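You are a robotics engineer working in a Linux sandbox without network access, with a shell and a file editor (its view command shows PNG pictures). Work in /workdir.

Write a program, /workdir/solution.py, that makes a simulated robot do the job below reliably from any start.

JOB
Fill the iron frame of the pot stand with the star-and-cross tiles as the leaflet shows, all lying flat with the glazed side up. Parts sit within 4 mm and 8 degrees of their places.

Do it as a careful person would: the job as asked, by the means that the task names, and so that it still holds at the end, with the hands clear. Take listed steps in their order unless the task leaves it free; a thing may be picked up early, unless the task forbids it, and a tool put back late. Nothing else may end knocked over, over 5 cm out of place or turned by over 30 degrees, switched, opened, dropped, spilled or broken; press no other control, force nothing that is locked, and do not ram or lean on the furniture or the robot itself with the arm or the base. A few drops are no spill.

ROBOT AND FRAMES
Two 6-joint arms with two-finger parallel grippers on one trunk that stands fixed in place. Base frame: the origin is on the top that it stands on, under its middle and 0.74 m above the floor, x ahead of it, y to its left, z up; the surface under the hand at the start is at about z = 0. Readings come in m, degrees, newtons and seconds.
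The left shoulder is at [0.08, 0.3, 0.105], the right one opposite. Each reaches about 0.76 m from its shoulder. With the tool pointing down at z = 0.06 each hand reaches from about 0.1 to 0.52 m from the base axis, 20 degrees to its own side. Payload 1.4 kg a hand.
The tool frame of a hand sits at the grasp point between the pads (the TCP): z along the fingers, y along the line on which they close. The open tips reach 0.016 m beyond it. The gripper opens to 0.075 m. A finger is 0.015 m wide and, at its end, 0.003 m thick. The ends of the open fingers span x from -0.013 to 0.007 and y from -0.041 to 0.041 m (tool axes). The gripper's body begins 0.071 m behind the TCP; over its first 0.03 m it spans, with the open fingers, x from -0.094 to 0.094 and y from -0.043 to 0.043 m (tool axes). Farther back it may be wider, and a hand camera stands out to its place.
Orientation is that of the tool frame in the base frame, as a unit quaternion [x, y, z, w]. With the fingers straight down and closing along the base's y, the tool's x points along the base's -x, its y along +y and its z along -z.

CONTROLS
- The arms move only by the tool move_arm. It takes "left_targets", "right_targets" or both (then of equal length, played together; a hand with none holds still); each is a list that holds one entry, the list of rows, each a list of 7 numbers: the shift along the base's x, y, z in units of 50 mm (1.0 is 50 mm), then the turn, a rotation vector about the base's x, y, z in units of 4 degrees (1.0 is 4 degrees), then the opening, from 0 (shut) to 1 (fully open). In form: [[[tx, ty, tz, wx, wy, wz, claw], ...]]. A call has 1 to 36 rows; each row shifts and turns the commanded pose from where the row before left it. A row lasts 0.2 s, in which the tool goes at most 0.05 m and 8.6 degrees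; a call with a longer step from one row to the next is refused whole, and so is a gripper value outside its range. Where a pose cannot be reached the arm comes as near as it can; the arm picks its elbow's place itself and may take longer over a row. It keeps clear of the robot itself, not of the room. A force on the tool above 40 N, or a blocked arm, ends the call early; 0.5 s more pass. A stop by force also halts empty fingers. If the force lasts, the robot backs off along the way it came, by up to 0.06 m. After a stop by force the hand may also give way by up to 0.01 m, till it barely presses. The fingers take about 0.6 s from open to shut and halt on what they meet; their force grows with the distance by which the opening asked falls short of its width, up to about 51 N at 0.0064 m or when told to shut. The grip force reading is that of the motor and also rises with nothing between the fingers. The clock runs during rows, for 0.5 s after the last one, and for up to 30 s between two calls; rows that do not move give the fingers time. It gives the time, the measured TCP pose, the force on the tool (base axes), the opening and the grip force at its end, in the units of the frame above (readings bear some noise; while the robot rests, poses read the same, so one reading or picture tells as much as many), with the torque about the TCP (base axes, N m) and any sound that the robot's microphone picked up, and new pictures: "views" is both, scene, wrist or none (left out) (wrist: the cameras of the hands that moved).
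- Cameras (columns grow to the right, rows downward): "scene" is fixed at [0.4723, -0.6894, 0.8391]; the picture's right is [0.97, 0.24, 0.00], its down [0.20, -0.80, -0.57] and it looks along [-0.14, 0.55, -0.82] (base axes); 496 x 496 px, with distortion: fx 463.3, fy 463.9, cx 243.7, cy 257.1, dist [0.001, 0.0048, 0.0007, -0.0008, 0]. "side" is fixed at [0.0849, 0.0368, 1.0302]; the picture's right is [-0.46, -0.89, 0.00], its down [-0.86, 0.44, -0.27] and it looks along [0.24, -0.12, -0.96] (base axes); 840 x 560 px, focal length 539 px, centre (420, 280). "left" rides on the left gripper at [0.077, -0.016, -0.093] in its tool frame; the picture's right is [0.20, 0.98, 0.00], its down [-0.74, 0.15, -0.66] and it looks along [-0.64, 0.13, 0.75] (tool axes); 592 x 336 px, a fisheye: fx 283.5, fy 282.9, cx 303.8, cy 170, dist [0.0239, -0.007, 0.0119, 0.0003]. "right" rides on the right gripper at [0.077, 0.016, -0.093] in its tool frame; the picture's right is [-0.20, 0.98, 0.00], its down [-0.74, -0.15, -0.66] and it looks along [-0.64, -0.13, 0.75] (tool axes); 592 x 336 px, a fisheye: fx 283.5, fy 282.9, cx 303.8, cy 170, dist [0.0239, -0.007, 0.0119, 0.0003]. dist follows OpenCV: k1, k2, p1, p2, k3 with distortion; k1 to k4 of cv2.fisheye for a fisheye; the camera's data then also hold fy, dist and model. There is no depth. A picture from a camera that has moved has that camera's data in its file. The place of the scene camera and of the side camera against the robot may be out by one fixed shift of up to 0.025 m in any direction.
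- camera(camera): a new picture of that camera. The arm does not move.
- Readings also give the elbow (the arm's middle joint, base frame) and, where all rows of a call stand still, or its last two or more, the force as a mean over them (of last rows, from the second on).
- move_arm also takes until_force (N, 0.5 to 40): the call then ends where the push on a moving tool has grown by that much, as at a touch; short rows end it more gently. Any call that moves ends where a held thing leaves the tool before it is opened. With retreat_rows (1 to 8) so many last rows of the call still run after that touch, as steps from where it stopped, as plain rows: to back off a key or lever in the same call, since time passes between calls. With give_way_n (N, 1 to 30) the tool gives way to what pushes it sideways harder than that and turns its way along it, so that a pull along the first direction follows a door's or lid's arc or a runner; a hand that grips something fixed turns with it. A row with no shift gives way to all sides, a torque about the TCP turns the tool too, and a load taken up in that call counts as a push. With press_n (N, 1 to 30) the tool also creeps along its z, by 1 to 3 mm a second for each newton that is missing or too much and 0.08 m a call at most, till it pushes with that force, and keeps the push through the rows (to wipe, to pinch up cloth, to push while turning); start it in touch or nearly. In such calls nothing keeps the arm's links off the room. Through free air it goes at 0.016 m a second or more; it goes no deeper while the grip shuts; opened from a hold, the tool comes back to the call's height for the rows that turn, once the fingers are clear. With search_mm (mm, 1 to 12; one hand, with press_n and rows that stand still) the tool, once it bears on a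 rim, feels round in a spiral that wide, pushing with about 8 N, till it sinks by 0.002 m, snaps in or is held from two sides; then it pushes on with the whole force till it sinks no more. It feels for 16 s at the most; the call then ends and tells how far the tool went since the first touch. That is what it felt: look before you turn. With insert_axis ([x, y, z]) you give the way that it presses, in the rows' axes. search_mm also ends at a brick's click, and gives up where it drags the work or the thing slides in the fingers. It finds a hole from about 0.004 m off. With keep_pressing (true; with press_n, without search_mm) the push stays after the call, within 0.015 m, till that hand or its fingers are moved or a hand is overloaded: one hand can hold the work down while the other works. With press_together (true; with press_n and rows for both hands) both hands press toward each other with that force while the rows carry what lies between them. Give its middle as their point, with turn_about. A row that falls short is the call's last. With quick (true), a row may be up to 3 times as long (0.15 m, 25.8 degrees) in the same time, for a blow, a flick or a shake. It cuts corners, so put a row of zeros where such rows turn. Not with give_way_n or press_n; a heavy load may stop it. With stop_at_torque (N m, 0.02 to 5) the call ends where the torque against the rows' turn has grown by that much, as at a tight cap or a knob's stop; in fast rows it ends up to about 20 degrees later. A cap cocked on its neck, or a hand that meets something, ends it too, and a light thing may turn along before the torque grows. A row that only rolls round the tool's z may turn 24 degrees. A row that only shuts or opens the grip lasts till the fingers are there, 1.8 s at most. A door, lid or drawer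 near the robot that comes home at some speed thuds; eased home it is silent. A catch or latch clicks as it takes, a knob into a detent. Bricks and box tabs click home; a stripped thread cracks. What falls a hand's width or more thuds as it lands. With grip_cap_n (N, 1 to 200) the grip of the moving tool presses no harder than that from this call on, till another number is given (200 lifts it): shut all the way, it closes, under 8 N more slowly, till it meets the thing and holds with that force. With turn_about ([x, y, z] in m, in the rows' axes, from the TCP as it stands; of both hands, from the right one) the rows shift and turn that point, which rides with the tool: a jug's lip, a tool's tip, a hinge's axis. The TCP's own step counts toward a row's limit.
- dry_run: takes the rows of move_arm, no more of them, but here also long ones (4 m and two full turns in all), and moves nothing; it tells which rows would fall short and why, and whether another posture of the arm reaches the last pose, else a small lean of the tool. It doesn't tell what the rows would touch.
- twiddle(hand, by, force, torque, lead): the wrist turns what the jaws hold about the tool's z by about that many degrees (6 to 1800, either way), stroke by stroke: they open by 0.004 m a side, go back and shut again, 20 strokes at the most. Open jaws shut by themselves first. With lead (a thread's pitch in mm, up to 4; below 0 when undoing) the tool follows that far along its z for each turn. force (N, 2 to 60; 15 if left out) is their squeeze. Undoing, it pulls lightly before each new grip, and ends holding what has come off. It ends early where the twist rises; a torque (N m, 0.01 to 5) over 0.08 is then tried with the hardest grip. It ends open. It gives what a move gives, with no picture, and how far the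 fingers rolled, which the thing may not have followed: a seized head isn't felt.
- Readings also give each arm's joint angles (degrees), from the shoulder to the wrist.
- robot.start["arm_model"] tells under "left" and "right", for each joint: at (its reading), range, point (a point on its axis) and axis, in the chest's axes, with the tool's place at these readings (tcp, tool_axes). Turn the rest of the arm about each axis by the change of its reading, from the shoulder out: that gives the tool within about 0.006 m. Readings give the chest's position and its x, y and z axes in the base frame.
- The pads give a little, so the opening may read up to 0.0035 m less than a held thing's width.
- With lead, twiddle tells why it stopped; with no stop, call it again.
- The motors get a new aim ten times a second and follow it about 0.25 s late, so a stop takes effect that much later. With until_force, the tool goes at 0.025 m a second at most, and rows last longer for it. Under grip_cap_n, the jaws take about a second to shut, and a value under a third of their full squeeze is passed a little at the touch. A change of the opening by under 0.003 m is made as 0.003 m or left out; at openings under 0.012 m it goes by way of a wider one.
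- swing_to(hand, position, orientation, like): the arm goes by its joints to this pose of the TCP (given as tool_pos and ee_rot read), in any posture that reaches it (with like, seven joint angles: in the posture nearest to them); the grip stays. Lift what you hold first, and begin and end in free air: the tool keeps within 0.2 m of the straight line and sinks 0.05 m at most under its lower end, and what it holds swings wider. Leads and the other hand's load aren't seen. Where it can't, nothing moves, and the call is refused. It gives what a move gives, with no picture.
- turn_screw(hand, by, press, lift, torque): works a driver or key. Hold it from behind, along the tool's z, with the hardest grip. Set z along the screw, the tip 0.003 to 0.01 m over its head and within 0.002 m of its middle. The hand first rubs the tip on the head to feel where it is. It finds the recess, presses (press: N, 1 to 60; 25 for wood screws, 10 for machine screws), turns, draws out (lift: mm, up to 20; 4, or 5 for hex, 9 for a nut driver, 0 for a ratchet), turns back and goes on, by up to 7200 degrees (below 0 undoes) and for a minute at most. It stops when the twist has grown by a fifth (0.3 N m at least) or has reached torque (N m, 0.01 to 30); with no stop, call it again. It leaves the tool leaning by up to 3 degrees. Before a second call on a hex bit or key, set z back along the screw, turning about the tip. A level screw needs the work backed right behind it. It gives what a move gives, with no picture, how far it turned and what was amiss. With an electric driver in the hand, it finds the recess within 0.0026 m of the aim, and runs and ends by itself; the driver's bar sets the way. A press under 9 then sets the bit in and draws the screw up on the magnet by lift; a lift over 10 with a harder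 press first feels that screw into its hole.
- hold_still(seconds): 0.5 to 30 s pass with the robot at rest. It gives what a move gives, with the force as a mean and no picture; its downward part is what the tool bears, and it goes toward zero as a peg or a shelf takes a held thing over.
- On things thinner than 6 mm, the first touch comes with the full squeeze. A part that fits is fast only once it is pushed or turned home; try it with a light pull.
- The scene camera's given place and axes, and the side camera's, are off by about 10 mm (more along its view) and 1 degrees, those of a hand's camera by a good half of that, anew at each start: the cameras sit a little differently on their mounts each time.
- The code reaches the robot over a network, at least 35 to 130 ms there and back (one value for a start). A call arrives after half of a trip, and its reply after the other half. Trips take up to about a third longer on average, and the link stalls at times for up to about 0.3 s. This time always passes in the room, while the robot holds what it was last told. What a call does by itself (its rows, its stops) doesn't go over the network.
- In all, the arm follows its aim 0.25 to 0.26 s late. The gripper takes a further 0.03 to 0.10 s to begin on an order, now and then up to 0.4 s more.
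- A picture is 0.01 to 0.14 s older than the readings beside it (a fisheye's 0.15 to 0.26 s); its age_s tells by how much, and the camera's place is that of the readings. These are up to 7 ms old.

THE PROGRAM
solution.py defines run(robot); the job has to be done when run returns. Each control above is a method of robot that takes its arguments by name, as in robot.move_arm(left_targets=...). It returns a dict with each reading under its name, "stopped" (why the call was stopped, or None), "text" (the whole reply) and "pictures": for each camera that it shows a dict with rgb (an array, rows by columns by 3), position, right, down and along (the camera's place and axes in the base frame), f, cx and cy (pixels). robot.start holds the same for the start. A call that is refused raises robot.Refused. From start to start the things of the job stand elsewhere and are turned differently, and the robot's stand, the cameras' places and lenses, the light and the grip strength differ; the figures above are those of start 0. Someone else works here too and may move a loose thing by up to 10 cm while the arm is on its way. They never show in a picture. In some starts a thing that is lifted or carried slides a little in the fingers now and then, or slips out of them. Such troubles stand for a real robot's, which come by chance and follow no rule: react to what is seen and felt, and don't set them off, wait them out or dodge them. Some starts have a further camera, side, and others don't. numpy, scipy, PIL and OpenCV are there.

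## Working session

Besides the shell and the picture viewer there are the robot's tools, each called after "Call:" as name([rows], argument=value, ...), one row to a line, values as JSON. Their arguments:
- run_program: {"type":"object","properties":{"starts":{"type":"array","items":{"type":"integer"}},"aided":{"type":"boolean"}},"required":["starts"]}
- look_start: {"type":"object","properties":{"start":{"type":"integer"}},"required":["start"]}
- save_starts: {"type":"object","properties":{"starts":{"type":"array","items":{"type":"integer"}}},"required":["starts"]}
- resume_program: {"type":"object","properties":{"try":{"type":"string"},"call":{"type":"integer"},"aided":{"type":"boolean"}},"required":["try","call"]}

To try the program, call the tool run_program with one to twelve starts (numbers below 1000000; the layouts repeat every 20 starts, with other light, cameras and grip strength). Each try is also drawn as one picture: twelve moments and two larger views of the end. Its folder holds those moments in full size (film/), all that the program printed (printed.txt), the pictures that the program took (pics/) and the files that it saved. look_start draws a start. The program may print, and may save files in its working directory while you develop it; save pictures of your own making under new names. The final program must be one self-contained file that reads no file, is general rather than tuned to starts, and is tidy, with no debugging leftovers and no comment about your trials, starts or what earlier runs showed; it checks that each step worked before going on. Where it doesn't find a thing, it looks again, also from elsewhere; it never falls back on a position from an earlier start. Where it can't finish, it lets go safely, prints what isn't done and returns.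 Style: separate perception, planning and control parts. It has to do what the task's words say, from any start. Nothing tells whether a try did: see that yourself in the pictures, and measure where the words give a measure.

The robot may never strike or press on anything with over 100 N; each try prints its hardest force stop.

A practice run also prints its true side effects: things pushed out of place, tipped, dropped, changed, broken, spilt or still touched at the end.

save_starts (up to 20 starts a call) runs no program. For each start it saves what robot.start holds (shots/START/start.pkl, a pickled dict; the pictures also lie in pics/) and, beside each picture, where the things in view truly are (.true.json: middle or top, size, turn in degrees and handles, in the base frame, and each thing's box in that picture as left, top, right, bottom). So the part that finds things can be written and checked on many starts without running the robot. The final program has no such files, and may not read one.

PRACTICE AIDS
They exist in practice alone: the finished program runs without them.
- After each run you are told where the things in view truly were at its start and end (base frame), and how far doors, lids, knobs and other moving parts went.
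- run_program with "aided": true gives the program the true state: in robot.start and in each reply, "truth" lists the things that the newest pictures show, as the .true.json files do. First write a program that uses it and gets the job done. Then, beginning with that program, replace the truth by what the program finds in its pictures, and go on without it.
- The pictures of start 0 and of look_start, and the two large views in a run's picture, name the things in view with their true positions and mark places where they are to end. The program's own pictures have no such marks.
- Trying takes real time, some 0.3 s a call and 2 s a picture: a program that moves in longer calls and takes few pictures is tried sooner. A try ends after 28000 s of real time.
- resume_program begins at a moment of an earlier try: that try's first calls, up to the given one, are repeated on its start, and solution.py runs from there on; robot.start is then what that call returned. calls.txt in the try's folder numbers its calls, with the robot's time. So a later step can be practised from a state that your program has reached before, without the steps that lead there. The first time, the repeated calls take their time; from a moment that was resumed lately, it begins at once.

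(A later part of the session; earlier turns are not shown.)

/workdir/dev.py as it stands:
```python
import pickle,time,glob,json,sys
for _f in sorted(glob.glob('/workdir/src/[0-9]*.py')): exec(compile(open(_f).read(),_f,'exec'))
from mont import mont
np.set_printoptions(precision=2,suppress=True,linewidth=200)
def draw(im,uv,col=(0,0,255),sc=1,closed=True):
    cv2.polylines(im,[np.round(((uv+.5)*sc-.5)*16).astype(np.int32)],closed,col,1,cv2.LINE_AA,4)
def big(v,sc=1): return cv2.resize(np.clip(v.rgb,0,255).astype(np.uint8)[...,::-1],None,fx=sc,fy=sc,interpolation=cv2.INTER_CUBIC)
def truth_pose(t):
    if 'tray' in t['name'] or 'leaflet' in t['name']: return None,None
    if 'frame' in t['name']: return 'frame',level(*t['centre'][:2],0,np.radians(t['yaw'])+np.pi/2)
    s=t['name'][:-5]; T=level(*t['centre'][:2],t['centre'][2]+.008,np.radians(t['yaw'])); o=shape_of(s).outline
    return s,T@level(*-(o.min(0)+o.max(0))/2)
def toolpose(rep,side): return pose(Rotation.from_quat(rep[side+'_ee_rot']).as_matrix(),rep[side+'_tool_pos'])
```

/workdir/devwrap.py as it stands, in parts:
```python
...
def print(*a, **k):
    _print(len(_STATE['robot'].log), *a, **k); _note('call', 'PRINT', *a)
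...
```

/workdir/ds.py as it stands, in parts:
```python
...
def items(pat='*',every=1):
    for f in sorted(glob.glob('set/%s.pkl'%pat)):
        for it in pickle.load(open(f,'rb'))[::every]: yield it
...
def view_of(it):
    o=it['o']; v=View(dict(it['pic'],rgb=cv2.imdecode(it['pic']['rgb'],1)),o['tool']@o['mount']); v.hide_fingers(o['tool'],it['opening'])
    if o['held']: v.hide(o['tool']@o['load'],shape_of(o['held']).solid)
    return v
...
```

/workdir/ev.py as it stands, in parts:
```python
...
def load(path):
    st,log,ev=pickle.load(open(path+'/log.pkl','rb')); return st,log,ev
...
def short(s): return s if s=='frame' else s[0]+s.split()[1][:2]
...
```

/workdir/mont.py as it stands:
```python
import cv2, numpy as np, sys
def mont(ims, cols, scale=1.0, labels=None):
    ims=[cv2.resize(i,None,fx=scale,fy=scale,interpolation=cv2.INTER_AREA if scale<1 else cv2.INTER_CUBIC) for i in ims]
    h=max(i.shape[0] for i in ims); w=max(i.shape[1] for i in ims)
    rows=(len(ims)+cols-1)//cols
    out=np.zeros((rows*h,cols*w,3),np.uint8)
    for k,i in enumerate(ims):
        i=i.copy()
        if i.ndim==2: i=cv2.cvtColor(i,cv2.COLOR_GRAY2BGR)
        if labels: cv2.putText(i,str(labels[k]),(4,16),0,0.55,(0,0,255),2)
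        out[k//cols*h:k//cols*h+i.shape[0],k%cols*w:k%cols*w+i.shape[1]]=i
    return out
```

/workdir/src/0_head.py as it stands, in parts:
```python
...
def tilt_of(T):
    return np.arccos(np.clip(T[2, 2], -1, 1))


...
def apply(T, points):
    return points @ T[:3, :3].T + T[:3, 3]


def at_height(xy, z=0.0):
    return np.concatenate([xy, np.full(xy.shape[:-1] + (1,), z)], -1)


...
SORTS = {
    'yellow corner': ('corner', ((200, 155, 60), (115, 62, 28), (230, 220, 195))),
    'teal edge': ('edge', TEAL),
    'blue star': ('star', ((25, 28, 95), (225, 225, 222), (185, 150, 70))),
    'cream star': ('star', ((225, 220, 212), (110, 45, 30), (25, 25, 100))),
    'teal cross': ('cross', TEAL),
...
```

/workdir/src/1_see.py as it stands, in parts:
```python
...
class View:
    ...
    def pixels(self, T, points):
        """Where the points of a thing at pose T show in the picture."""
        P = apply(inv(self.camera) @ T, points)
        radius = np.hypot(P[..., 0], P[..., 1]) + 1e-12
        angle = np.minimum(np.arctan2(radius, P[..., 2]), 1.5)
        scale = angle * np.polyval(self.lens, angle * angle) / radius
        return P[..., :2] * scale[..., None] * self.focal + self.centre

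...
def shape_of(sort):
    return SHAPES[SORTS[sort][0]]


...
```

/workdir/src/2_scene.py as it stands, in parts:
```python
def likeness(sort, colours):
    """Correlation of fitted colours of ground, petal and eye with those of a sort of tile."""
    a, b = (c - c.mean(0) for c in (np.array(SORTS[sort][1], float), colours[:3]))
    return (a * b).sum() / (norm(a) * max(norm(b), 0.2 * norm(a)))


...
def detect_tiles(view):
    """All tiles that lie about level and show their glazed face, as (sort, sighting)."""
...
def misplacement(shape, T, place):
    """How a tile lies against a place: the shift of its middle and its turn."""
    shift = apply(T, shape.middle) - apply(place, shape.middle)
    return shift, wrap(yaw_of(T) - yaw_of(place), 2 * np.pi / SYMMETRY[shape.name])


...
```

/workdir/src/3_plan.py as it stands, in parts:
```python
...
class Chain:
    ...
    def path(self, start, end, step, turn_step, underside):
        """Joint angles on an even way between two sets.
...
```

View /workdir/v/a.png

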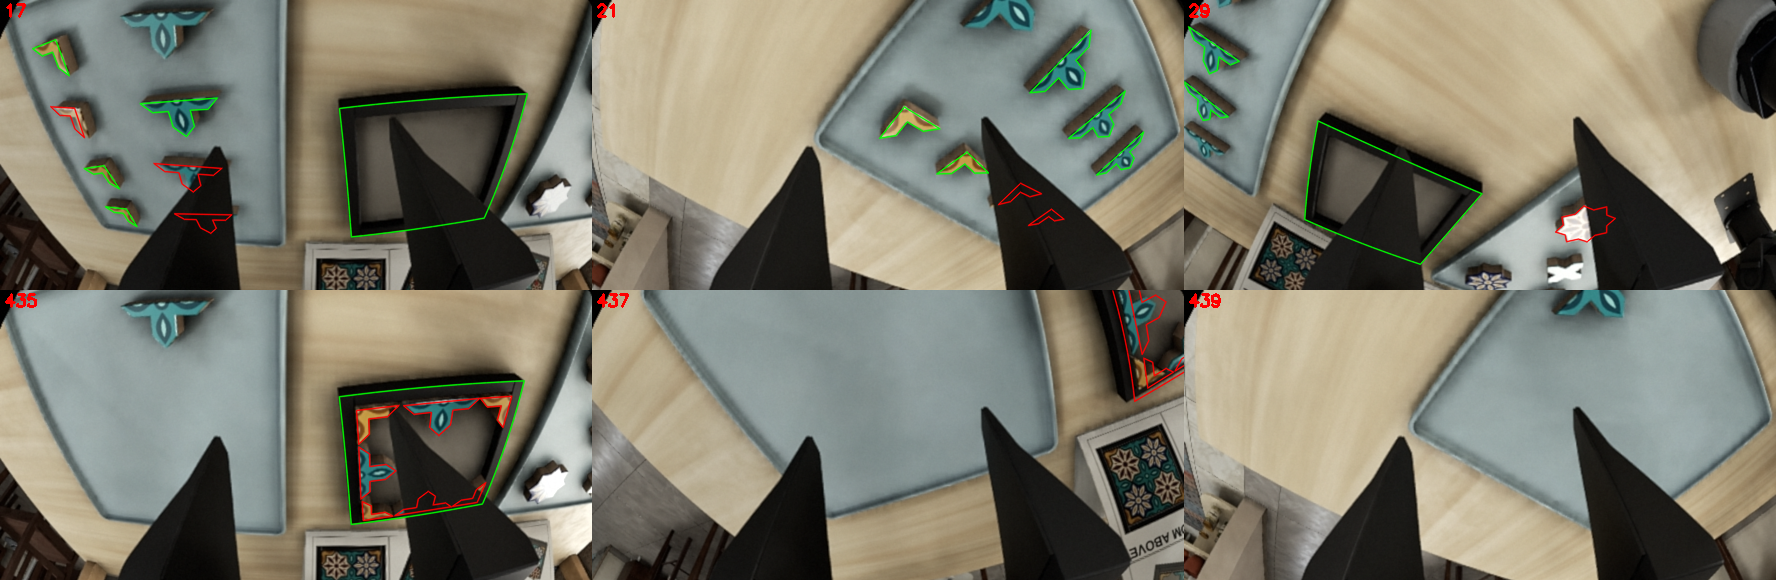

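```bash
cd /workdir && cat > t41.py <<'E'
from ev import *
st,log,ev=load('runs/'+sys.argv[1]); prev=[]
for e in ev:
    if e[2]=='obs' and int(sys.argv[2])<=e[0]<=int(sys.argv[3]):
        cur=[(s,apply(T,shape_of(s).middle)) for s,T,pl,fl,se in e[3]['tiles'] if pl is None]
        new=[(short(s),(p*1e3).round(0).tolist()) for s,p in cur if not any(s==s2 and norm(p-p2)<.015 for s2,p2 in prev)]
        if new: print(e[0],e[3]['caller'],new)
        prev=cur
E
python t41.py 012_start18 0 448; python ev.py 012_start18 374 378; python t41.py 012_start0 0 500;  python t41.py 012_start24 0 40; python t41.py 012_start22 0 300
```

```text
4 survey [('tcr', [321.0, 140.0, 22.0]), ('cst', [409.0, 212.0, 22.0])]
6 survey [('cst', [239.0, 60.0, 22.0])]
8 survey [('bst', [235.0, 196.0, 22.0])]
10 survey [('bst', [417.0, 68.0, 22.0])]
15 survey [('ted', [386.0, -352.0, 22.0]), ('ted', [455.0, -351.0, 22.0]), ('yco', [252.0, -467.0, 22.0]), ('yco', [318.0, -470.0, 22.0])]
17 survey [('ted', [318.0, -345.0, 22.0]), ('yco', [391.0, -461.0, 22.0]), ('yco', [458.0, -464.0, 22.0])]
27 survey [('bst', [409.0, 81.0, 22.0])]
40 survey [('tcr', [316.0, 148.0, 22.0]), ('cst', [399.0, 223.0, 22.0])]
212 search [('bst', [417.0, 60.0, 22.0])]
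228 search [('bst', [407.0, 84.0, 22.0])]
231 search [('cst', [412.0, 205.0, 22.0]), ('bst', [416.0, 66.0, 22.0])]
233 search [('tcr', [326.0, 130.0, 22.0]), ('cst', [239.0, 60.0, 22.0])]
243 search [('cst', [408.0, 213.0, 22.0])]
251 search [('ted', [344.0, 273.0, 17.0])]
401 search [('cst', [237.0, 56.0, 22.0]), ('bst', [235.0, 195.0, 22.0])]
403 search [('cst', [414.0, 205.0, 22.0])]
408 search [('tcr', [317.0, 149.0, 22.0]), ('cst', [401.0, 225.0, 22.0]), ('bst', [409.0, 84.0, 22.0])]
422 search [('bst', [417.0, 58.0, 22.0])]
425 search [('bst', [227.0, 210.0, 22.0]), ('bst', [411.0, 81.0, 22.0])]
375   see_frame r [385.  -48.6  65.2] err [-0.1 -0.2  1.7] bst0.87/1.0 yco0.86/1.0 ted0.98/0.4 ted0.81/1.0 yco0.95/0.9 frame1.00/0.6 
375 1192s == park 
378   see l [334.1 273.1 125. ] err [ 1.3 -2.8  1.8] cst0.97/0.5 
378 1203s == PRINT Setback: the teal edge tile is not where it was.
378 1203s == regroup 
4 survey [('tcr', [372.0, 113.0, 22.0]), ('cst', [458.0, 185.0, 22.0]), ('cst', [286.0, 41.0, 22.0]), ('yco', [489.0, 416.0, 22.0])]
8 survey [('bst', [281.0, 185.0, 22.0])]
10 survey [('bst', [463.0, 49.0, 22.0])]
15 survey [('ted', [394.0, -403.0, 22.0]), ('ted', [324.0, -402.0, 22.0]), ('ted', [464.0, -403.0, 22.0]), ('yco', [260.0, -517.0, 22.0]), ('yco', [398.0, -518.0, 22.0]), ('yco', [326.0, -520.0, 22.0])]
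17 survey [('ted', [261.0, -391.0, 22.0])]
152 see [('yco', [479.0, 432.0, 22.0])]
182 search [('yco', [356.0, 429.0, 25.0]), ('yco', [379.0, 431.0, 23.0])]
243 search [('yco', [445.0, -220.0, 32.0])]
420 see [('yco', [140.0, -631.0, 21.0])]
466 search [('yco', [600.0, -232.0, 24.0])]
473 search [('yco', [633.0, -230.0, 23.0])]
490 search [('yco', [466.0, -524.0, 19.0])]
4 survey [('tcr', [343.0, 141.0, 22.0]), ('cst', [436.0, 205.0, 22.0])]
6 survey [('cst', [243.0, 83.0, 22.0])]
8 survey [('bst', [254.0, 226.0, 22.0]), ('yco', [323.0, -52.0, 22.0])]
10 survey [('bst', [419.0, 67.0, 22.0]), ('yco', [505.0, -185.0, 22.0])]
15 survey [('ted', [394.0, -358.0, 22.0]), ('ted', [463.0, -362.0, 22.0]), ('yco', [252.0, -463.0, 22.0]), ('yco', [317.0, -471.0, 22.0])]
17 survey [('ted', [316.0, -345.0, 22.0]), ('ted', [247.0, -340.0, 22.0]), ('yco', [446.0, -473.0, 22.0]), ('yco', [380.0, -466.0, 22.0])]
25 see [('yco', [249.0, -472.0, 22.0])]
28 arrive [('yco', [387.0, -484.0, 22.0])]
4 survey [('tcr', [333.0, 42.0, 22.0]), ('bst', [422.0, -26.0, 22.0])]
6 survey [('cst', [421.0, 104.0, 22.0]), ('cst', [246.0, -37.0, 22.0]), ('bst', [245.0, 103.0, 22.0])]
11 survey [('ted', [339.0, -439.0, 22.0]), ('ted', [408.0, -438.0, 22.0]), ('ted', [477.0, -435.0, 22.0]), ('yco', [415.0, -553.0, 22.0]), ('yco', [277.0, -557.0, 22.0]), ('yco', [344.0, -558.0, 22.0])]
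13 survey [('ted', [411.0, -453.0, 22.0]), ('ted', [273.0, -456.0, 22.0])]
15 survey [('yco', [578.0, -72.0, 23.0])]
158 search [('ted', [411.0, -456.0, 22.0]), ('ted', [480.0, -453.0, 22.0])]
162 search [('yco', [456.0, -279.0, 31.0])]
297 search [('ted', [273.0, -456.0, 22.0])]
299 search [('yco', [479.0, -561.0, 24.0])]
```

```bash
cd /workdir && cat dev.py | head -50; cat ds.py; cat mkset.py; ls runs | tr '\n' ' '; du -sh runs; df -h /workdir | tail -1
```

```text
import pickle,time,glob,json,sys
for _f in sorted(glob.glob('/workdir/src/[0-9]*.py')): exec(compile(open(_f).read(),_f,'exec'))
from mont import mont
np.set_printoptions(precision=2,suppress=True,linewidth=200)
def draw(im,uv,col=(0,0,255),sc=1,closed=True):
    cv2.polylines(im,[np.round(((uv+.5)*sc-.5)*16).astype(np.int32)],closed,col,1,cv2.LINE_AA,4)
def big(v,sc=1): return cv2.resize(np.clip(v.rgb,0,255).astype(np.uint8)[...,::-1],None,fx=sc,fy=sc,interpolation=cv2.INTER_CUBIC)
def truth_pose(t):
    if 'tray' in t['name'] or 'leaflet' in t['name']: return None,None
    if 'frame' in t['name']: return 'frame',level(*t['centre'][:2],0,np.radians(t['yaw'])+np.pi/2)
    s=t['name'][:-5]; T=level(*t['centre'][:2],t['centre'][2]+.008,np.radians(t['yaw'])); o=shape_of(s).outline
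    return s,T@level(*-(o.min(0)+o.max(0))/2)
def toolpose(rep,side): return pose(Rotation.from_quat(rep[side+'_ee_rot']).as_matrix(),rep[side+'_tool_pos'])
from ev import *
def items(pat='*',every=1):
    for f in sorted(glob.glob('set/%s.pkl'%pat)):
        for it in pickle.load(open(f,'rb'))[::every]: yield it
def item(a):
    r,c=a.split(':'); return [i for i in items(r) if i['call']==int(c)][0]
def view_of(it):
    o=it['o']; v=View(dict(it['pic'],rgb=cv2.imdecode(it['pic']['rgb'],1)),o['tool']@o['mount']); v.hide_fingers(o['tool'],it['opening'])
    if o['held']: v.hide(o['tool']@o['load'],shape_of(o['held']).solid)
    return v
def laid_of(it):
    o=it['o']; out=[]
    for s,T,pl,fl,sn in o['tiles']:
        if pl is not None:
            t=Tile(s,inv(o['frame'])@T,False); t.place=pl; t.flat=fl; t.was_seen=sn; out.append(t)
    return out
def trusted(it):
    o=it['o']; q=[s[2] for s in o['seen'] if s[0]=='frame']; n=sum(1 for t in o['tiles'] if t[2] is not None and t[4])
    return bool(q) and (n>=2 or q[0]>.8)
from t9 import *
import os
os.makedirs('set',exist_ok=True)
for p in sorted(glob.glob('runs/0*')):
    if p[5:8]<'007' or os.path.exists('set/'+p[5:]+'.pkl') or not os.path.exists(p+'/log.pkl'): continue
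    st,log,ev=load(p); out=[]
    for e in ev:
        if e[2]!='obs' or e[3]['frame'] is None or norm(e[3]['frame'][:2,3]-e[3]['tool'][:2,3])>.13: continue
        o=e[3]; side,pc=list(log[e[0]-1][1]['pictures'].items())[0]
        out.append(dict(run=p[5:],call=e[0],o=o,pic=pc,opening=log[e[0]-1][1][side+'_gripper_width']))
    pickle.dump(out,open('set/'+p[5:]+'.pkl','wb')); print(p,len(out))
002_start1 003_start1 004_start14 004_start2 004_start5 004_start6 005_start2 006_start14 006_start2 006_start7 007_start1 007_start14 007_start2 007_start7 008_start1 008_start14 008_start3 008_start7 009_start0 009_start10 009_start11 009_start4 009_start8 009_start9 010_start0 010_start10 010_start9 011_start12 011_start13 011_start15 011_start16 011_start17 012_start0 012_start13 012_start18 012_start19 012_start21 012_start22 012_start23 012_start24 012_start25 012_start26 012_start27 012_start9 5.2G	runs
/dev/vda        252G  7.6G   74G  10% /
```

```bash
cd /workdir && cat > mkset2.py <<'E'
from ev import *
import os
os.makedirs('set2',exist_ok=True)
for p in sorted(glob.glob('runs/0*')):
    if p[5:8]<'007' or os.path.exists('set2/'+p[5:]+'.pkl') or not os.path.exists(p+'/log.pkl'): continue
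    st,log,ev=load(p); out=[]
    for e in ev:
        if e[2]!='obs' or e[3]['caller'] not in('survey','search'): continue
        o=e[3]; r=log[e[0]-1][1]; side,pc=list(r['pictures'].items())[0]
        if 'truth' not in r: continue
        out.append(dict(run=p[5:],call=e[0],o=o,pic=pc,opening=r[side+'_gripper_width'],truth=[truth_pose(t) for t in r['truth']]))
    pickle.dump(out,open('set2/'+p[5:]+'.pkl','wb')); print(p,len(out),end='; ')
E
python mkset2.py; cat > t42.py <<'E'
from ds import *
from multiprocessing import Pool
cv2.setNumThreads(1)
def work(f):
    out=[]
    for it in pickle.load(open(f,'rb')):
        v=view_of(it)
        for s,g in detect_tiles(v):
            m=apply(g.T,shape_of(s).middle)
            d=min([norm((apply(T,shape_of(s).middle)-m)[:2]) for n,T in it['truth'] if n==s],default=1)
            out.append(dict(run=it['run'],call=it['call'],sort=s,g=g,d=d,dist=norm(m-v.camera[:3,3]),z=m[2],tilt=tilt_of(g.T)))
    return out
if __name__=='__main__':
    t=time.time(); res=sum(Pool(2).map(work,sorted(glob.glob('set2/%s.pkl'%sys.argv[1])),1),[]); pickle.dump(res,open('t42.pkl','wb')); print(len(res),time.time()-t)
E
OMP_NUM_THREADS=1 OPENBLAS_NUM_THREADS=1 timeout 570 python t42.py '012*'
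```

```text
runs/007_start1 12; runs/007_start14 16; runs/007_start2 13; runs/007_start7 5; runs/008_start1 14; runs/008_start14 8; runs/008_start3 9; runs/008_start7 14; runs/009_start0 12; runs/009_start10 7; runs/009_start11 7; runs/009_start4 12; runs/009_start8 42; runs/009_start9 6; runs/010_start0 46; runs/010_start10 6; runs/010_start9 6; runs/011_start12 9; runs/011_start13 14; runs/011_start15 8; runs/011_start16 6; runs/011_start17 7; runs/012_start0 49; runs/012_start13 10; runs/012_start18 77; runs/012_start19 6; runs/012_start21 5; runs/012_start22 19; runs/012_start23 8; runs/012_start24 6; runs/012_start25 12; runs/012_start26 6; runs/012_start27 6; runs/012_start9 8; 611 337.46831917762756
```

```bash
cd /workdir && cat > t43.py <<'E'
from ds import *
res=pickle.load(open('t42.pkl','rb')); cache={}
def it_of(r):
    if r['run'] not in cache: cache[r['run']]={i['call']:i for i in pickle.load(open('set2/%s.pkl'%r['run'],'rb'))}
    return cache[r['run']][r['call']]
def crop(r):
    v=view_of(it_of(r)); sh=shape_of(r['sort']); c=v.pixels(r['g'].T,sh.middle[None])[0]; sc=2
    im=big(v,sc); draw(im,v.pixels(r['g'].T,at_height(sh.outline)),(0,255,0),sc)
    im=cv2.getRectSubPix(im,(200,170),tuple(float(x) for x in c*sc)); cv2.putText(im,'%s:%d %s q%.2f'%(r['run'][9:],r['call'],short(r['sort']),r['g'].quality),(2,12),0,.42,(0,0,255),1); return im
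if __name__=='__main__':
    bad=[r for r in res if r['d']>.035]; print(len(bad),len(res))
    for r in bad: print(r['run'],r['call'],short(r['sort']),'q%.2f s%.2f dist %.0f z %.0f tilt %.0f like %.2f'%(r['g'].quality,r['g'].seen,r['dist']*1e3,r['z']*1e3,r['tilt']*57,likeness(r['sort'],r['g'].colours)),r['g'].colours.round(0).astype(int).tolist())
    cv2.imwrite('v/a.png',mont([crop(r) for r in bad[:36]],9))
E
python t43.py
```

```text
8 611
012_start0 4 yco q0.85 s1.00 dist 354 z 25 tilt 5 like 0.92 [[81, 61, 48], [69, 52, 40], [113, 93, 84], [141, 121, 107]]
012_start0 182 yco q0.94 s0.74 dist 279 z 25 tilt 16 like 0.87 [[59, 39, 27], [49, 34, 24], [97, 79, 59], [121, 111, 103]]
012_start0 182 yco q0.91 s0.70 dist 297 z 23 tilt 4 like 0.80 [[60, 40, 28], [56, 38, 26], [84, 64, 49], [124, 115, 107]]
012_start13 4 ted q0.85 s0.71 dist 225 z 22 tilt 7 like 1.00 [[89, 139, 142], [60, 97, 104], [144, 181, 180], [104, 132, 134]]
012_start13 10 yco q0.87 s1.00 dist 399 z 22 tilt 6 like 0.76 [[68, 68, 60], [77, 74, 68], [114, 121, 106], [124, 122, 112]]
012_start22 15 yco q0.88 s0.83 dist 377 z 23 tilt 17 like 0.84 [[77, 72, 66], [69, 67, 62], [100, 96, 84], [138, 132, 123]]
012_start24 8 yco q0.88 s1.00 dist 366 z 25 tilt 4 like 0.79 [[26, 23, 20], [16, 11, 7], [49, 42, 26], [66, 57, 46]]
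012_start9 10 yco q0.89 s1.00 dist 433 z 27 tilt 6 like 0.92 [[23, 18, 15], [10, 5, 4], [64, 66, 62], [73, 66, 60]]
```

View /workdir/v/a.png

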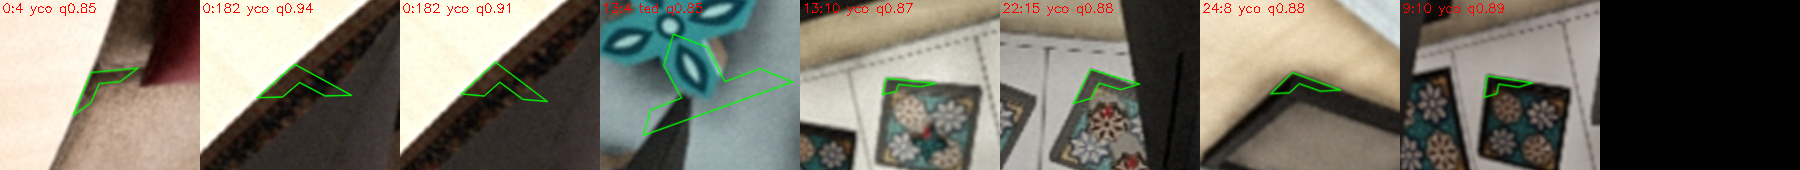

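```bash
cd /workdir && cat > t44.py <<'E'
from t43 import *
good=[r for r in res if r['d']<=.035]
for s in SORTS:
    g=[r for r in good if r['sort']==s]; C=np.array([r['g'].colours for r in g]); a=np.array(SORTS[s][1],float)
    P=lambda x:np.percentile(x,[0,2,10,50,90,100]).round(2)
    con=np.array([norm(c[0]-c[1])/norm(a[0]-a[1]) for c in C]); con2=np.array([norm(c[:3]-c[:3].mean(0))/norm(a-a.mean(0)) for c in C])
    print(s,len(g),'\n  dist',P([r['dist'] for r in g]),'q',P([r['g'].quality for r in g]),'\n  ground-petal',P(con),'all',P(con2),'like',P([likeness(s,c) for c in C]),'\n  ground/around',P(C[:,0].mean(1)/C[:,3].mean(1)),'ground',P(C[:,0].mean(1)),'R-B',P(C[:,0,0]-C[:,0,2]))
E
python t44.py
```

```text
yellow corner 194 
  dist [0.19 0.2  0.22 0.27 0.34 0.42] q [0.85 0.87 0.89 0.94 0.97 0.98] 
  ground-petal [0.01 0.38 0.65 0.92 1.06 1.31] all [0.23 0.45 0.59 0.89 1.21 1.97] like [0.78 0.91 0.96 0.99 0.99 0.99] 
  ground/around [1.06 1.18 1.25 2.35 4.39 6.53] ground [111.59 116.11 122.98 150.91 197.4  255.22] R-B [  2.01  37.4   78.05 107.38 128.57 140.95]
teal edge 156 
  dist [0.21 0.21 0.22 0.28 0.35 0.41] q [0.85 0.86 0.91 0.96 0.98 0.98] 
  ground-petal [0.19 0.24 0.93 1.16 1.38 1.52] all [0.17 0.21 0.84 1.06 1.22 1.42] like [0.84 0.98 0.99 1.   1.   1.  ] 
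  ground/around [0.93 0.98 1.02 1.12 2.09 3.19] ground [ 81.83  89.21  97.45 118.2  165.51 245.41] R-B [-115.45 -111.51  -94.23  -75.2   -57.57   -8.06]
blue star 87 
  dist [0.19 0.2  0.23 0.28 0.32 0.42] q [0.92 0.92 0.94 0.96 0.97 0.98] 
  ground-petal [0.41 0.55 0.75 1.   1.15 1.23] all [0.39 0.53 0.71 0.96 1.1  1.19] like [0.95 0.97 0.97 0.98 0.99 0.99] 
  ground/around [0.26 0.3  0.33 0.48 0.69 1.64] ground [ 21.5   27.62  32.31  48.42  83.92 169.12] R-B [-93.85 -87.25 -64.98 -44.66 -26.99 -15.89]
cream star 113 
  dist [0.19 0.19 0.21 0.27 0.33 0.37] q [0.9  0.92 0.94 0.97 0.98 0.98] 
  ground-petal [0.28 0.43 0.57 0.87 1.05 1.17] all [0.31 0.44 0.63 1.01 1.1  1.24] like [0.9  0.92 0.93 0.98 0.99 0.99] 
  ground/around [1.37 1.41 1.52 1.82 2.15 2.54] ground [169.75 190.38 212.43 234.44 260.73 278.47] R-B [-4.7  -1.54  2.71 18.98 34.08 39.57]
teal cross 53 
  dist [0.2  0.21 0.22 0.25 0.29 0.33] q [0.87 0.87 0.9  0.96 0.98 0.98] 
  ground-petal [0.43 0.74 0.87 1.26 1.49 2.2 ] all [0.33 0.64 0.76 1.08 1.23 1.54] like [0.96 0.97 0.99 1.   1.   1.  ] 
  ground/around [0.97 0.99 1.04 1.2  1.45 1.72] ground [ 86.16  97.99 109.88 124.26 165.33 229.85] R-B [-131.95 -127.89 -107.21  -80.49  -54.56  -31.09]
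```

```bash
cd /workdir && python ev.py 012_start0 145 500 | grep -v "search [lr]\|park\|regroup" | cut -c1-170 | head -70
```

```text
149   see_frame r [377.1 -82.9  61.6] err [-0.5 -1.1  2.6] yco0.92/1.0 yco0.91/1.0 frame1.00/1.1 
152   see l [456.1 405.5 126.7] err [ 0.5  1.9 -1.8] yco0.80/1.0 
152 256s == plan_relay yellow corner   right yellow corner lean0 costinf
154   plan_relay l [274.3  62.8 122.6] err [-1.4  2.3 -1.7] cst0.95/1.0 tcr0.97/1.0 bst0.95/0.5 
157   plan_relay l [180.5 128.2 125.1] err [-2.8  2.5 -1.6] bst0.96/1.0 cst0.98/1.0 
160   plan_relay l [362.5  26.3 125.8] err [-1.1  2.3 -1.5] tcr0.98/0.8 bst0.97/0.9 
161 274s == pick  left yellow corner lean8 cost5.9
163   see l [471.3 438.6  58.6] err [-1.1  2.3 -1.5]  
163 281s == PRINT Setback: the yellow corner tile is not where it was.
164 282s == search  
184   see l [348.4 426.8 123.3] err [ 1.5  1.7 -1.5]  
184 428s == PRINT Setback: the yellow corner tile is not where it was.
187   see l [370.5 428.5 124.3] err [ 2.2  2.  -1.7] yco0.73/1.0 
187 431s == plan_relay yellow corner   right yellow corner lean0 costinf
189   plan_relay l [272.2  59.3 120.1] err [-1.6  2.4 -1.7] cst0.97/1.0 tcr0.98/1.0 bst0.97/0.6 
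192   plan_relay l [181.7 127.5 124.8] err [-3.1  2.4 -1.6] bst0.96/1.0 cst0.98/1.0 
193 445s == pick  left yellow corner lean0 cost5.3
195   see l [364.7 445.5  61.8] err [-3.1  2.4 -1.6]  
195 453s == PRINT Setback: the yellow corner tile is not where it was.
196 454s == search  
243 859s == pick  right yellow corner lean8 cost1.9
245   see r [ 429.6 -222.4   74.1] err [ 1.3 -0.9  2.3] yco0.87/1.0 frame0.99/1.0 
248   arrive r [ 435.  -235.3   49.9] err [ 0.2 -0.8  2.3] yco0.86/1.0 frame0.98/1.0 
250   arrive r [ 437.7 -237.6   48.3] err [ 0.8 -0.7  2.3] yco0.82/1.0 frame0.99/0.9 
263   arrive r [ 438.2 -239.    36.2] err [ 1.5 -0.7  2.2] yco0.85/0.6 frame1.00/0.9 
267   arrive r [ 438.4 -239.6   36.1] err [ 2.  -0.6  2.2] yco0.84/0.6 frame0.99/0.9 
271   arrive r [ 438.4 -240.    36.1] err [ 2.3 -0.5  2.1] yco0.84/0.5 frame1.00/0.9 
275   arrive r [ 438.5 -239.9   36.1] err [ 2.3 -0.4  2.1] yco0.85/0.5 frame1.00/0.9 
275 910s == PRINT Setback: the fingers do not get to the yellow corner tile.
279   see r [ 454.4 -242.8  123.9] err [-0.  -0.6  2.4] yco0.87/1.0 frame0.99/0.9 
279 915s == plan_relay yellow corner   right yellow corner lean8 cost21.3
281   plan_relay r [ 295.9 -486.3  123.1] err [-1.2  0.2  1.5] ted0.97/0.9 ted0.96/1.0 
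284   plan_relay r [ 215.5 -440.7  128.6] err [0.9 0.2 2.2] ted0.96/1.0 ted0.97/1.0 
287   plan_relay r [272.4 -62.  121.2] err [-0.1 -0.8  2.2] cst0.98/0.4 
290   plan_relay r [ 181.2 -127.8  124.5] err [-0.1 -0.8  2.2]  
293   plan_relay r [ 358.9 -373.6  126.9] err [ 3.1 -0.4  1.9] ted0.94/1.0 ted0.97/1.0 
294 955s == pick  right yellow corner lean0 cost9.0
296   see r [ 463.2 -226.1   62.1] err [ 0.7 -0.2  2. ] yco0.96/1.0 yco0.89/1.0 frame0.93/1.1 
300   arrive r [ 464.8 -226.7   43.7] err [-0.2 -0.2  2.1] yco0.96/1.0 yco0.93/1.0 frame0.95/1.1 
310   arrive r [ 463.2 -227.3   34.5] err [ 0.9 -0.2  2.2] yco0.90/0.9 yco0.93/1.0 frame0.85/0.8 
314   arrive r [ 462.9 -228.1   34.4] err [ 1.2 -0.2  2.2] yco0.91/0.9 yco0.93/1.0 frame0.84/0.8 
318   arrive r [ 463.  -229.2   34.6] err [ 1.4 -0.2  2.1] yco0.90/0.9 yco0.93/1.0 frame0.87/0.8 
322   arrive r [ 463.  -229.3   34.7] err [ 1.5 -0.2  2.1] yco0.90/0.9 yco0.93/1.0 frame0.86/0.8 
322 988s == PRINT Setback: the fingers do not get to the yellow corner tile.
326   see r [ 446.4 -238.1  124.4] err [-0.6 -0.8  2.3] yco0.88/1.0 frame0.97/0.9 
326 994s == plan_relay yellow corner   right yellow corner lean8 cost7.4
328   plan_relay r [ 295.7 -484.   124.8] err [-0.9  0.2  1.4] ted0.98/0.9 ted0.96/1.0 
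331   plan_relay r [ 215.3 -439.5  125.3] err [-0.   0.7  1.7] ted0.97/1.0 ted0.97/1.0 
334   plan_relay r [273.  -60.8 124.2] err [-1.2 -0.7  1.6] cst0.96/0.5 
337   plan_relay r [ 180.3 -128.4  125.6] err [-1.2 -0.7  1.6]  
338 1023s == pick  right yellow corner lean8 cost7.4
340   see r [ 440.  -239.6   69. ] err [ 0.4 -0.5  2.1] yco0.85/1.0 frame0.97/0.9 
342   arrive r [ 437.3 -236.3   47.6] err [ 0.1 -0.6  2.2] yco0.80/1.0 frame0.99/0.9 
346   arrive r [ 436.1 -234.2   48. ] err [-0.4 -0.8  2.3] yco0.79/1.0 frame0.99/0.9 
356   arrive r [ 438.1 -234.7   38.9] err [-0.4 -0.8  2.3] yco0.85/0.6 frame0.98/0.9 
360   arrive r [ 440.  -235.8   36.1] err [ 0.6 -0.6  2.3] yco0.86/0.6 frame0.99/0.9 
364   arrive r [ 440.8 -238.6   36.1] err [ 1.3 -0.6  2.2] yco0.84/0.6 frame0.99/0.9 
368   arrive r [ 440.6 -238.8   36.1] err [ 1.7 -0.5  2.2] yco0.85/0.6 frame1.00/0.9 
368 1059s == PRINT Setback: the fingers do not get to the yellow corner tile.
372   see r [ 453.9 -240.8  126.3] err [-0.2 -0.6  2.3] yco0.88/1.0 frame1.00/0.9 
372 1064s == plan_relay yellow corner   right yellow corner lean8 cost20.1
374   plan_relay r [ 293.9 -485.2  124.1] err [-0.6  0.1  1.6] ted0.98/1.0 ted0.96/1.0 
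377   plan_relay r [ 217.2 -439.9  126.8] err [-0.1  0.5  1.7] ted0.97/1.0 ted0.97/1.0 
380   plan_relay r [273.  -61.  123.3] err [-0.6 -1.2  1.8] cst0.97/0.5 
383   plan_relay r [ 181.  -127.3  125.9] err [-0.6 -1.2  1.8]  
386   plan_relay r [ 360.  -376.3  126.5] err [2.3 0.3 1.8] ted0.94/1.0 ted0.97/1.0 ted0.96/1.0 
387 1103s == pick  right yellow corner lean0 cost10.6
389   see r [ 439.8 -235.6   62.8] err [ 1.6 -0.6  2.2] yco0.85/1.0 frame0.99/0.9 
394   arrive r [ 437.  -235.7   48.2] err [ 0.7 -0.7  2.2] yco0.75/1.0 frame1.00/0.9 
398   arrive r [ 435.2 -236.7   46.9] err [ 1.5 -0.8  2.2] yco0.76/1.0 frame1.00/0.9 
```

```bash
cd /workdir && python ev.py 012_start0 pic 243,245,263,296,310,420 3 1;  python t16.py 012_start0 149 296 | cut -c1-200
```

```text
149 yco[-1,-1] 0.3 -1.0 0.4(0.6 -0.7 1) | yco[1,-1] 0.7 0.7 -0.3(1.5 0.8 0) | yco[-1,1] 0.6 -2.7 -0.1(-0.0 -2.4 0)
296 yco[-1,-1] 0.5 -1.1 0.1(0.6 -0.7 1) | yco[1,-1] 0.7 0.7 -0.3(1.5 0.8 0) | yco[-1,1] 0.6 -2.7 -0.1(-0.0 -2.4 0)
```

View /workdir/v/a.png

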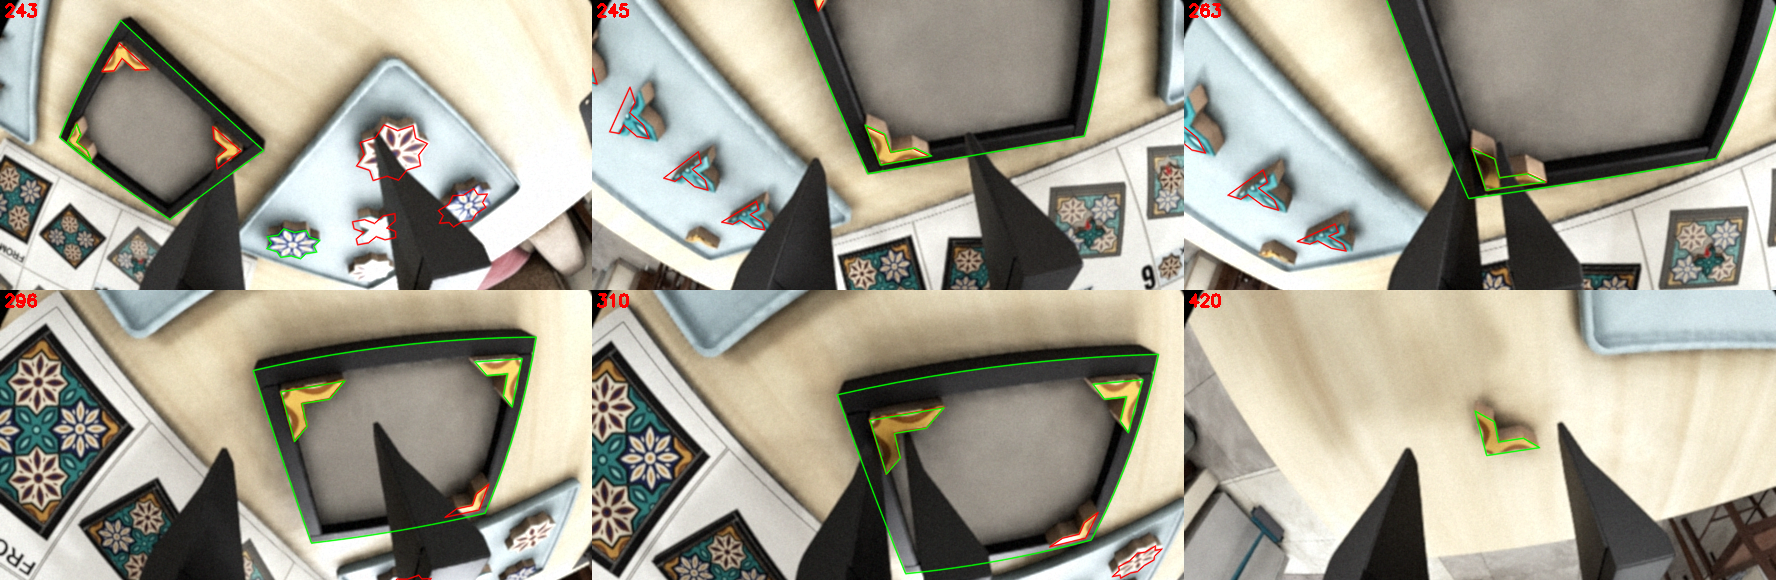

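```bash
cd /workdir && python ev.py 012_start0 925 1030 | cut -c1-150 | head -48; python t16.py 012_start0 975 | cut -c1-420
```

```text
933   see_frame r [ 474.4 -149.2   60.4] err [-2.3 -0.1  2.4] ted0.97/1.0 yco0.96/1.0 bst0.97/1.0 ted0.96/1.0 yco0.95/0.4 ted0.94/1.0 ted0.93/0.8 fram
933 2044s == shove  right teal edge [1. 0.]
935   see_frame r [ 469.8 -149.6   60. ] err [-2.5 -0.1  2.3] ted0.96/1.0 yco0.96/0.9 bst0.97/1.0 ted0.98/0.4 yco0.95/0.5 bst0.96/1.0 ted0.94/1.0 ted0
937   see_frame r [ 469.2 -148.5   45. ] err [-2.4 -0.   2.4] ted0.94/1.0 yco0.95/0.8 bst0.97/1.0 yco0.94/0.5 bst0.96/1.0 ted0.95/1.0 ted0.91/1.0 yco0
947   see_frame r [ 468.2 -149.    60.2] err [-2.3 -0.   2.4] ted0.96/1.0 yco0.96/0.9 bst0.97/1.0 ted0.95/1.0 yco0.91/0.4 ted0.94/1.0 ted0.94/0.8 fram
947 2063s == shove  right teal edge [1. 0.]
949   see_frame r [ 469.3 -148.5   60.3] err [-2.3 -0.   2.4] ted0.96/1.0 yco0.96/1.0 bst0.97/1.0 ted0.98/0.4 yco0.94/0.4 bst0.96/1.0 ted0.95/1.0 ted0
951   see_frame r [ 471.3 -147.    48.1] err [-1.8 -0.1  2.4] ted0.95/1.0 yco0.96/0.8 bst0.97/1.0 yco0.95/0.5 bst0.96/1.0 ted0.94/1.0 ted0.90/1.0 yco0
959   see_frame r [ 470.5 -148.    59. ] err [-2.  -0.1  2.4] ted0.96/1.0 yco0.96/1.0 bst0.97/1.0 ted0.95/1.0 yco0.92/0.4 ted0.93/1.0 ted0.93/0.8 fram
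961   see r [ 345.7 -150.3  126.1] err [-0.1 -1.   2.1] ted0.97/1.0 yco0.94/1.0 bst0.97/1.0 yco0.96/0.7 ted0.92/1.0 ted0.95/1.0 bst0.94/0.7 ted0.92/0.
961 2085s == plan_relay teal edge   right teal edge lean16 cost16.1
963   plan_relay r [ 296.4 -485.1  125.2] err [-0.1 -1.   2.1]  
966   plan_relay r [ 218.4 -440.1  125.9] err [-0.1 -1.   2.1]  
969   plan_relay r [272.6 -63.6 122.5] err [-0.9 -1.2  2.2] ted0.93/1.0 cst0.94/0.4 
972   plan_relay r [ 180.6 -127.8  124.7] err [-0.9 -1.2  2.2]  
975   plan_relay r [ 359.8 -377.   122.4] err [-0.9 -1.2  2.2]  
976 2123s == pick  right teal edge lean16 cost16.1
978   see r [ 356.4 -140.4   57.5] err [-2.8 -0.6  2.4] ted0.95/1.0 bst0.94/0.8 yco0.89/1.0 yco0.96/1.0 ted0.91/0.3 bst0.95/1.0 ted0.91/1.0 yco0.92/1.
981   arrive r [ 358.6 -144.    43.2] err [-1.8 -0.8  2.4] ted0.95/1.0 bst0.92/0.7 yco0.96/1.0 yco0.87/1.0 bst0.95/1.0 ted0.90/1.0 yco0.89/0.9 frame0.
983   arrive r [ 358.4 -144.9   42.9] err [-1.8 -0.8  2.4] ted0.95/1.0 bst0.91/0.7 yco0.95/1.0 yco0.86/1.0 bst0.95/1.0 ted0.89/1.0 yco0.89/0.9 frame1.
985   arrive r [ 359.1 -146.6   42.8] err [-1.8 -0.8  2.4] ted0.95/1.0 bst0.92/0.7 yco0.95/1.0 yco0.88/1.0 bst0.95/1.0 ted0.90/1.0 yco0.85/1.0 frame0.
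994 2149s == PRINT Setback: the fingers do not get down beside the teal edge tile.
994 2149s == regroup 
998   see r [ 344.8 -149.6  127. ] err [ 0.2 -1.1  1.9] ted0.97/1.0 yco0.93/1.0 bst0.97/1.0 yco0.96/0.7 ted0.92/1.0 ted0.95/1.0 bst0.93/0.7 ted0.92/0.
998 2155s == plan_relay teal edge   right teal edge lean24 cost17.7
1000   plan_relay r [ 297.  -486.2  123. ] err [ 0.2 -1.1  1.9]  
1003   plan_relay r [ 215.6 -440.9  125.1] err [ 0.2 -1.1  1.9]  
1006   plan_relay r [269.2 -61.  125. ] err [-0.5 -1.2  2. ] cst0.95/0.4 ted0.94/1.0 
1009   plan_relay r [ 180.6 -128.8  124.9] err [-0.5 -1.2  2. ]  
1012   plan_relay r [ 361.4 -378.3  124.7] err [-0.5 -1.2  2. ]  
1013 2192s == pick  right teal edge lean24 cost17.7
1015   see r [ 353.3 -138.2   55. ] err [-3.7 -0.6  2.3] ted0.95/1.0 bst0.93/0.8 yco0.90/1.0 yco0.96/1.0 ted0.88/0.4 ted0.91/0.3 bst0.94/1.0 ted0.89/1
1017   arrive r [ 356.9 -142.4   43.8] err [-2.7 -0.6  2.3] ted0.96/1.0 bst0.91/0.8 yco0.96/1.0 yco0.89/1.0 ted0.91/0.4 bst0.94/1.0 ted0.85/1.0 yco0.8
1019   arrive r [ 357.4 -145.5   43.5] err [-2.9 -0.6  2.4] ted0.95/1.0 bst0.92/0.8 yco0.96/1.0 yco0.89/1.0 ted0.93/0.4 bst0.94/1.0 ted0.85/1.0 yco0.8
1028 2215s == PRINT Setback: the fingers do not get down beside the teal edge tile.
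1028 2215s == regroup 
975 yco[-1,-1] 0.5 -0.4 0.1(0.6 -0.7 1) | yco[-1,1] -0.9 -0.4 -0.3(-0.6 -0.5 0) | yco[1,1] 0.9 1.0 0.4(1.4 1.1 0) | yco[1,-1] 0.5 -0.2 -0.8(0.7 -0.6 -1) | ted[0,-1] -2.6 -0.3 -0.3(-2.0 -0.5 0) | ted[0,1] -0.8 0.6 0.4(-1.3 0.7 1) | ted[1,0] 1.0 1.4 -0.2(1.6 1.4 0) | bst[1,-1] 0.6 -1.5 -0.7(1.2 -1.1 0) | bst[-1,1] -3.4 -2.7 0.2 NF(-0.5 -0.6 0)
```

```bash
cd /workdir && python ev.py 012_start0 780 935 | grep "==" | cut -c1-100 | tr '\n' ';'; echo; for c in 840 870 900 933 959; do python t16.py 012_start0 $c | tr '|' '\n' | grep "bst\|ted" | tr '\n' '|'; echo; done; python - <<'E'
from ev import *
st,log,ev=load('runs/012_start0')
for e in ev:
    if e[2]=='obs' and 780<e[0]<961:
        o=e[3]
        for s,T,pl,fl,sn in o['tiles']:
            if s=='blue star' and pl is not None and pl[0,3]<0:
                L=inv(o['frame'])@T; m=misplacement(shape_of(s),L,pl); g=[x for x in o['seen'] if x[0]==s and norm(x[1][:3,3]-T[:3,3])<.02]
                print(e[0],o['side'][0],(m[0]*1e3).round(1),'t%.1f'%(tilt_of(L)*57),fl,'q%.2f/%.1f'%(g[0][2],g[0][3]) if g else '',end=' ; ')
E
```

```text
780 1812s == pick  right blue star lean16 cost1.6;796 1833s == lay ;816 1858s == let_go ;821 1864s == correct teal edge;821 1864s == look_over teal edge;823 1868s == shove  right teal edge [-1.  0.];834 1886s == correct teal edge;834 1886s == look_over teal edge;836 1890s == shove  right teal edge [-1.  0.];850 1912s == correct blue star;850 1912s == look_over blue star;852 1915s == shove  right blue star [-1.  1.];867 1938s == correct yellow corner;867 1938s == look_over yellow corner;869 1942s == shove  right yellow corner [1. 1.];884 1967s == correct blue star;884 1967s == look_over blue star;886 1976s == shove  right blue star [ 1. -1.];906 2005s == shove  right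 teal edge [1. 0.];917 2023s == shove  right teal edge [1. 0.];933 2044s == shove  right teal edge [1. 0.];
 ted[0,-1] -2.6 -0.3 0.2(-2.0 -0.5 0) | ted[-1,0] -0.6 -3.0 -0.1(-1.1 -3.3 0) | ted[0,1] -0.6 0.3 0.7(-1.3 0.7 1) | ted[1,0] 0.8 1.7 0.1(1.4 2.4 0) | bst[1,-1] -2.7 0.5 0.4(-2.6 1.0 1) | bst[-1,1] -0.1 -4.0 -0.1(-0.6 -3.8 0)|
 ted[0,-1] -2.6 -0.4 -0.3(-2.0 -0.5 0) | ted[-1,0] -0.9 -2.9 -0.2(-0.1 -3.1 0) | ted[0,1] -0.4 0.4 0.1(-1.3 0.7 1) | ted[1,0] 0.7 1.6 0.2(1.4 2.4 0) | bst[1,-1] -2.7 0.3 0.5(-2.6 1.0 1) | bst[-1,1] -0.6 -0.4 0.5(-0.5 -0.6 0)|
 ted[0,-1] -2.3 -0.1 -0.6(-2.0 -0.5 0) | ted[-1,0] -0.4 -2.5 0.1(-0.1 -3.1 0) | ted[0,1] -0.6 0.3 0.2(-1.3 0.7 1) | ted[1,0] 0.7 1.4 0.0(1.4 2.4 0) | bst[1,-1] 0.6 -1.4 -1.0(1.2 -1.0 -1) | bst[-1,1] -0.2 -0.4 0.1(-0.5 -0.6 0)|
 ted[0,-1] -2.6 -0.4 -0.2(-2.0 -0.5 0) | ted[-1,0] -1.0 -2.7 -0.5(-0.1 -3.1 0) | ted[0,1] -1.0 0.7 0.7(-1.3 0.7 1) | ted[1,0] 0.7 1.8 -0.3(1.4 2.4 0) | bst[1,-1] 0.5 -1.4 -0.8(1.2 -1.1 0) | bst[-1,1] -0.5 -0.4 0.1(-0.5 -0.6 0)|
 ted[0,-1] -2.5 -0.4 -0.3(-2.0 -0.5 0) | ted[-1,0] -1.0 -2.7 -0.5(-0.1 -3.1 0) | ted[0,1] -1.1 0.7 0.7(-1.3 0.7 1) | ted[1,0] 0.9 1.5 -0.1(1.6 1.4 0) | bst[1,-1] 0.5 -1.4 -0.7(1.2 -1.1 0) | bst[-1,1] -0.5 -0.5 0.2(-0.5 -0.6 0)|
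821 r [-0.2 -4.3  0. ] t0.0 True q0.96/1.0 ; 823 r [-0.3 -4.4  0. ] t0.0 True q0.93/0.8 ; 825 r [-0.1 -4.4  0. ] t0.0 True q0.97/1.0 ; 827 r [-0.1 -4.3  0. ] t0.0 True q0.97/1.0 ; 834 r [-0.2 -3.9  0. ] t0.0 True q0.97/1.0 ; 836 r [-0.4 -3.9  0. ] t0.0 True q0.94/0.8 ; 838 r [-0.2 -3.9  0. ] t0.0 True q0.97/1.0 ; 840 r [-0.1 -4.   0. ] t0.0 True q0.97/1.0 ; 850 r [-0.2 -3.7  0. ] t0.0 True q0.97/1.0 ; 852 r [-0.1 -3.7  0. ] t0.0 True q0.95/1.0 ; 854 r [-0.  -3.8  0. ] t0.0 True q0.97/1.0 ; 856 r [ 0.  -3.9  0. ] t0.0 True q0.96/1.0 ; 861 r [-0.1 -0.6  0. ] t0.0 True q0.96/1.0 ; 867 r [-0.2 -0.5  0. ] t0.0 True q0.96/0.8 ; 869 r [-0.6 -0.4  0. ] t0.0 True q0.94/0.3 ; 871 r [-0.6 -0.4  0. ] t0.0 True q0.97/1.0 ; 873 r [-0.7 -0.3  0.1] t0.0 True q0.96/1.0 ; 884 r [-0.7 -0.4  0. ] t0.0 True q0.97/1.0 ; 886 r [-0.6 -0.5  0. ] t0.0 True q0.94/1.0 ; 888 r [-0.3 -0.5  0. ] t0.0 True q0.97/1.0 ; 890 r [-0.2 -0.6  0. ] t0.0 True q0.96/1.0 ; 900 r [-0.2 -0.4  0. ] t0.0 True q0.95/1.0 ; 906 r [-0.3 -0.5  0. ] t0.0 True q0.97/0.9 ; 908 r [-0.4 -0.4  0. ] t0.0 True q0.97/1.0 ; 910 r [-0.5 -0.4  0. ] t0.0 True q0.96/1.0 ; 917 r [-0.5 -0.4  0. ] t0.0 True  ; 919 r [-0.6 -0.4  0.1] t0.0 True q0.97/1.0 ; 921 r [-0.5 -0.4  0. ] t0.0 True q0.97/1.0 ; 933 r [-0.5 -0.4  0. ] t0.0 True  ; 935 r [-0.5 -0.4  0. ] t0.0 True q0.96/1.0 ; 937 r [-0.4 -0.5  0. ] t0.0 True q0.96/1.0 ; 947 r [-0.4 -0.5  0. ] t0.0 True  ; 949 r [-0.5 -0.4  0. ] t0.0 True q0.96/1.0 ; 951 r [-0.5 -0.5  0. ] t0.0 True q0.96/1.0 ; 959 r [-0.5 -0.5  0. ] t0.0 True  ; 
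```

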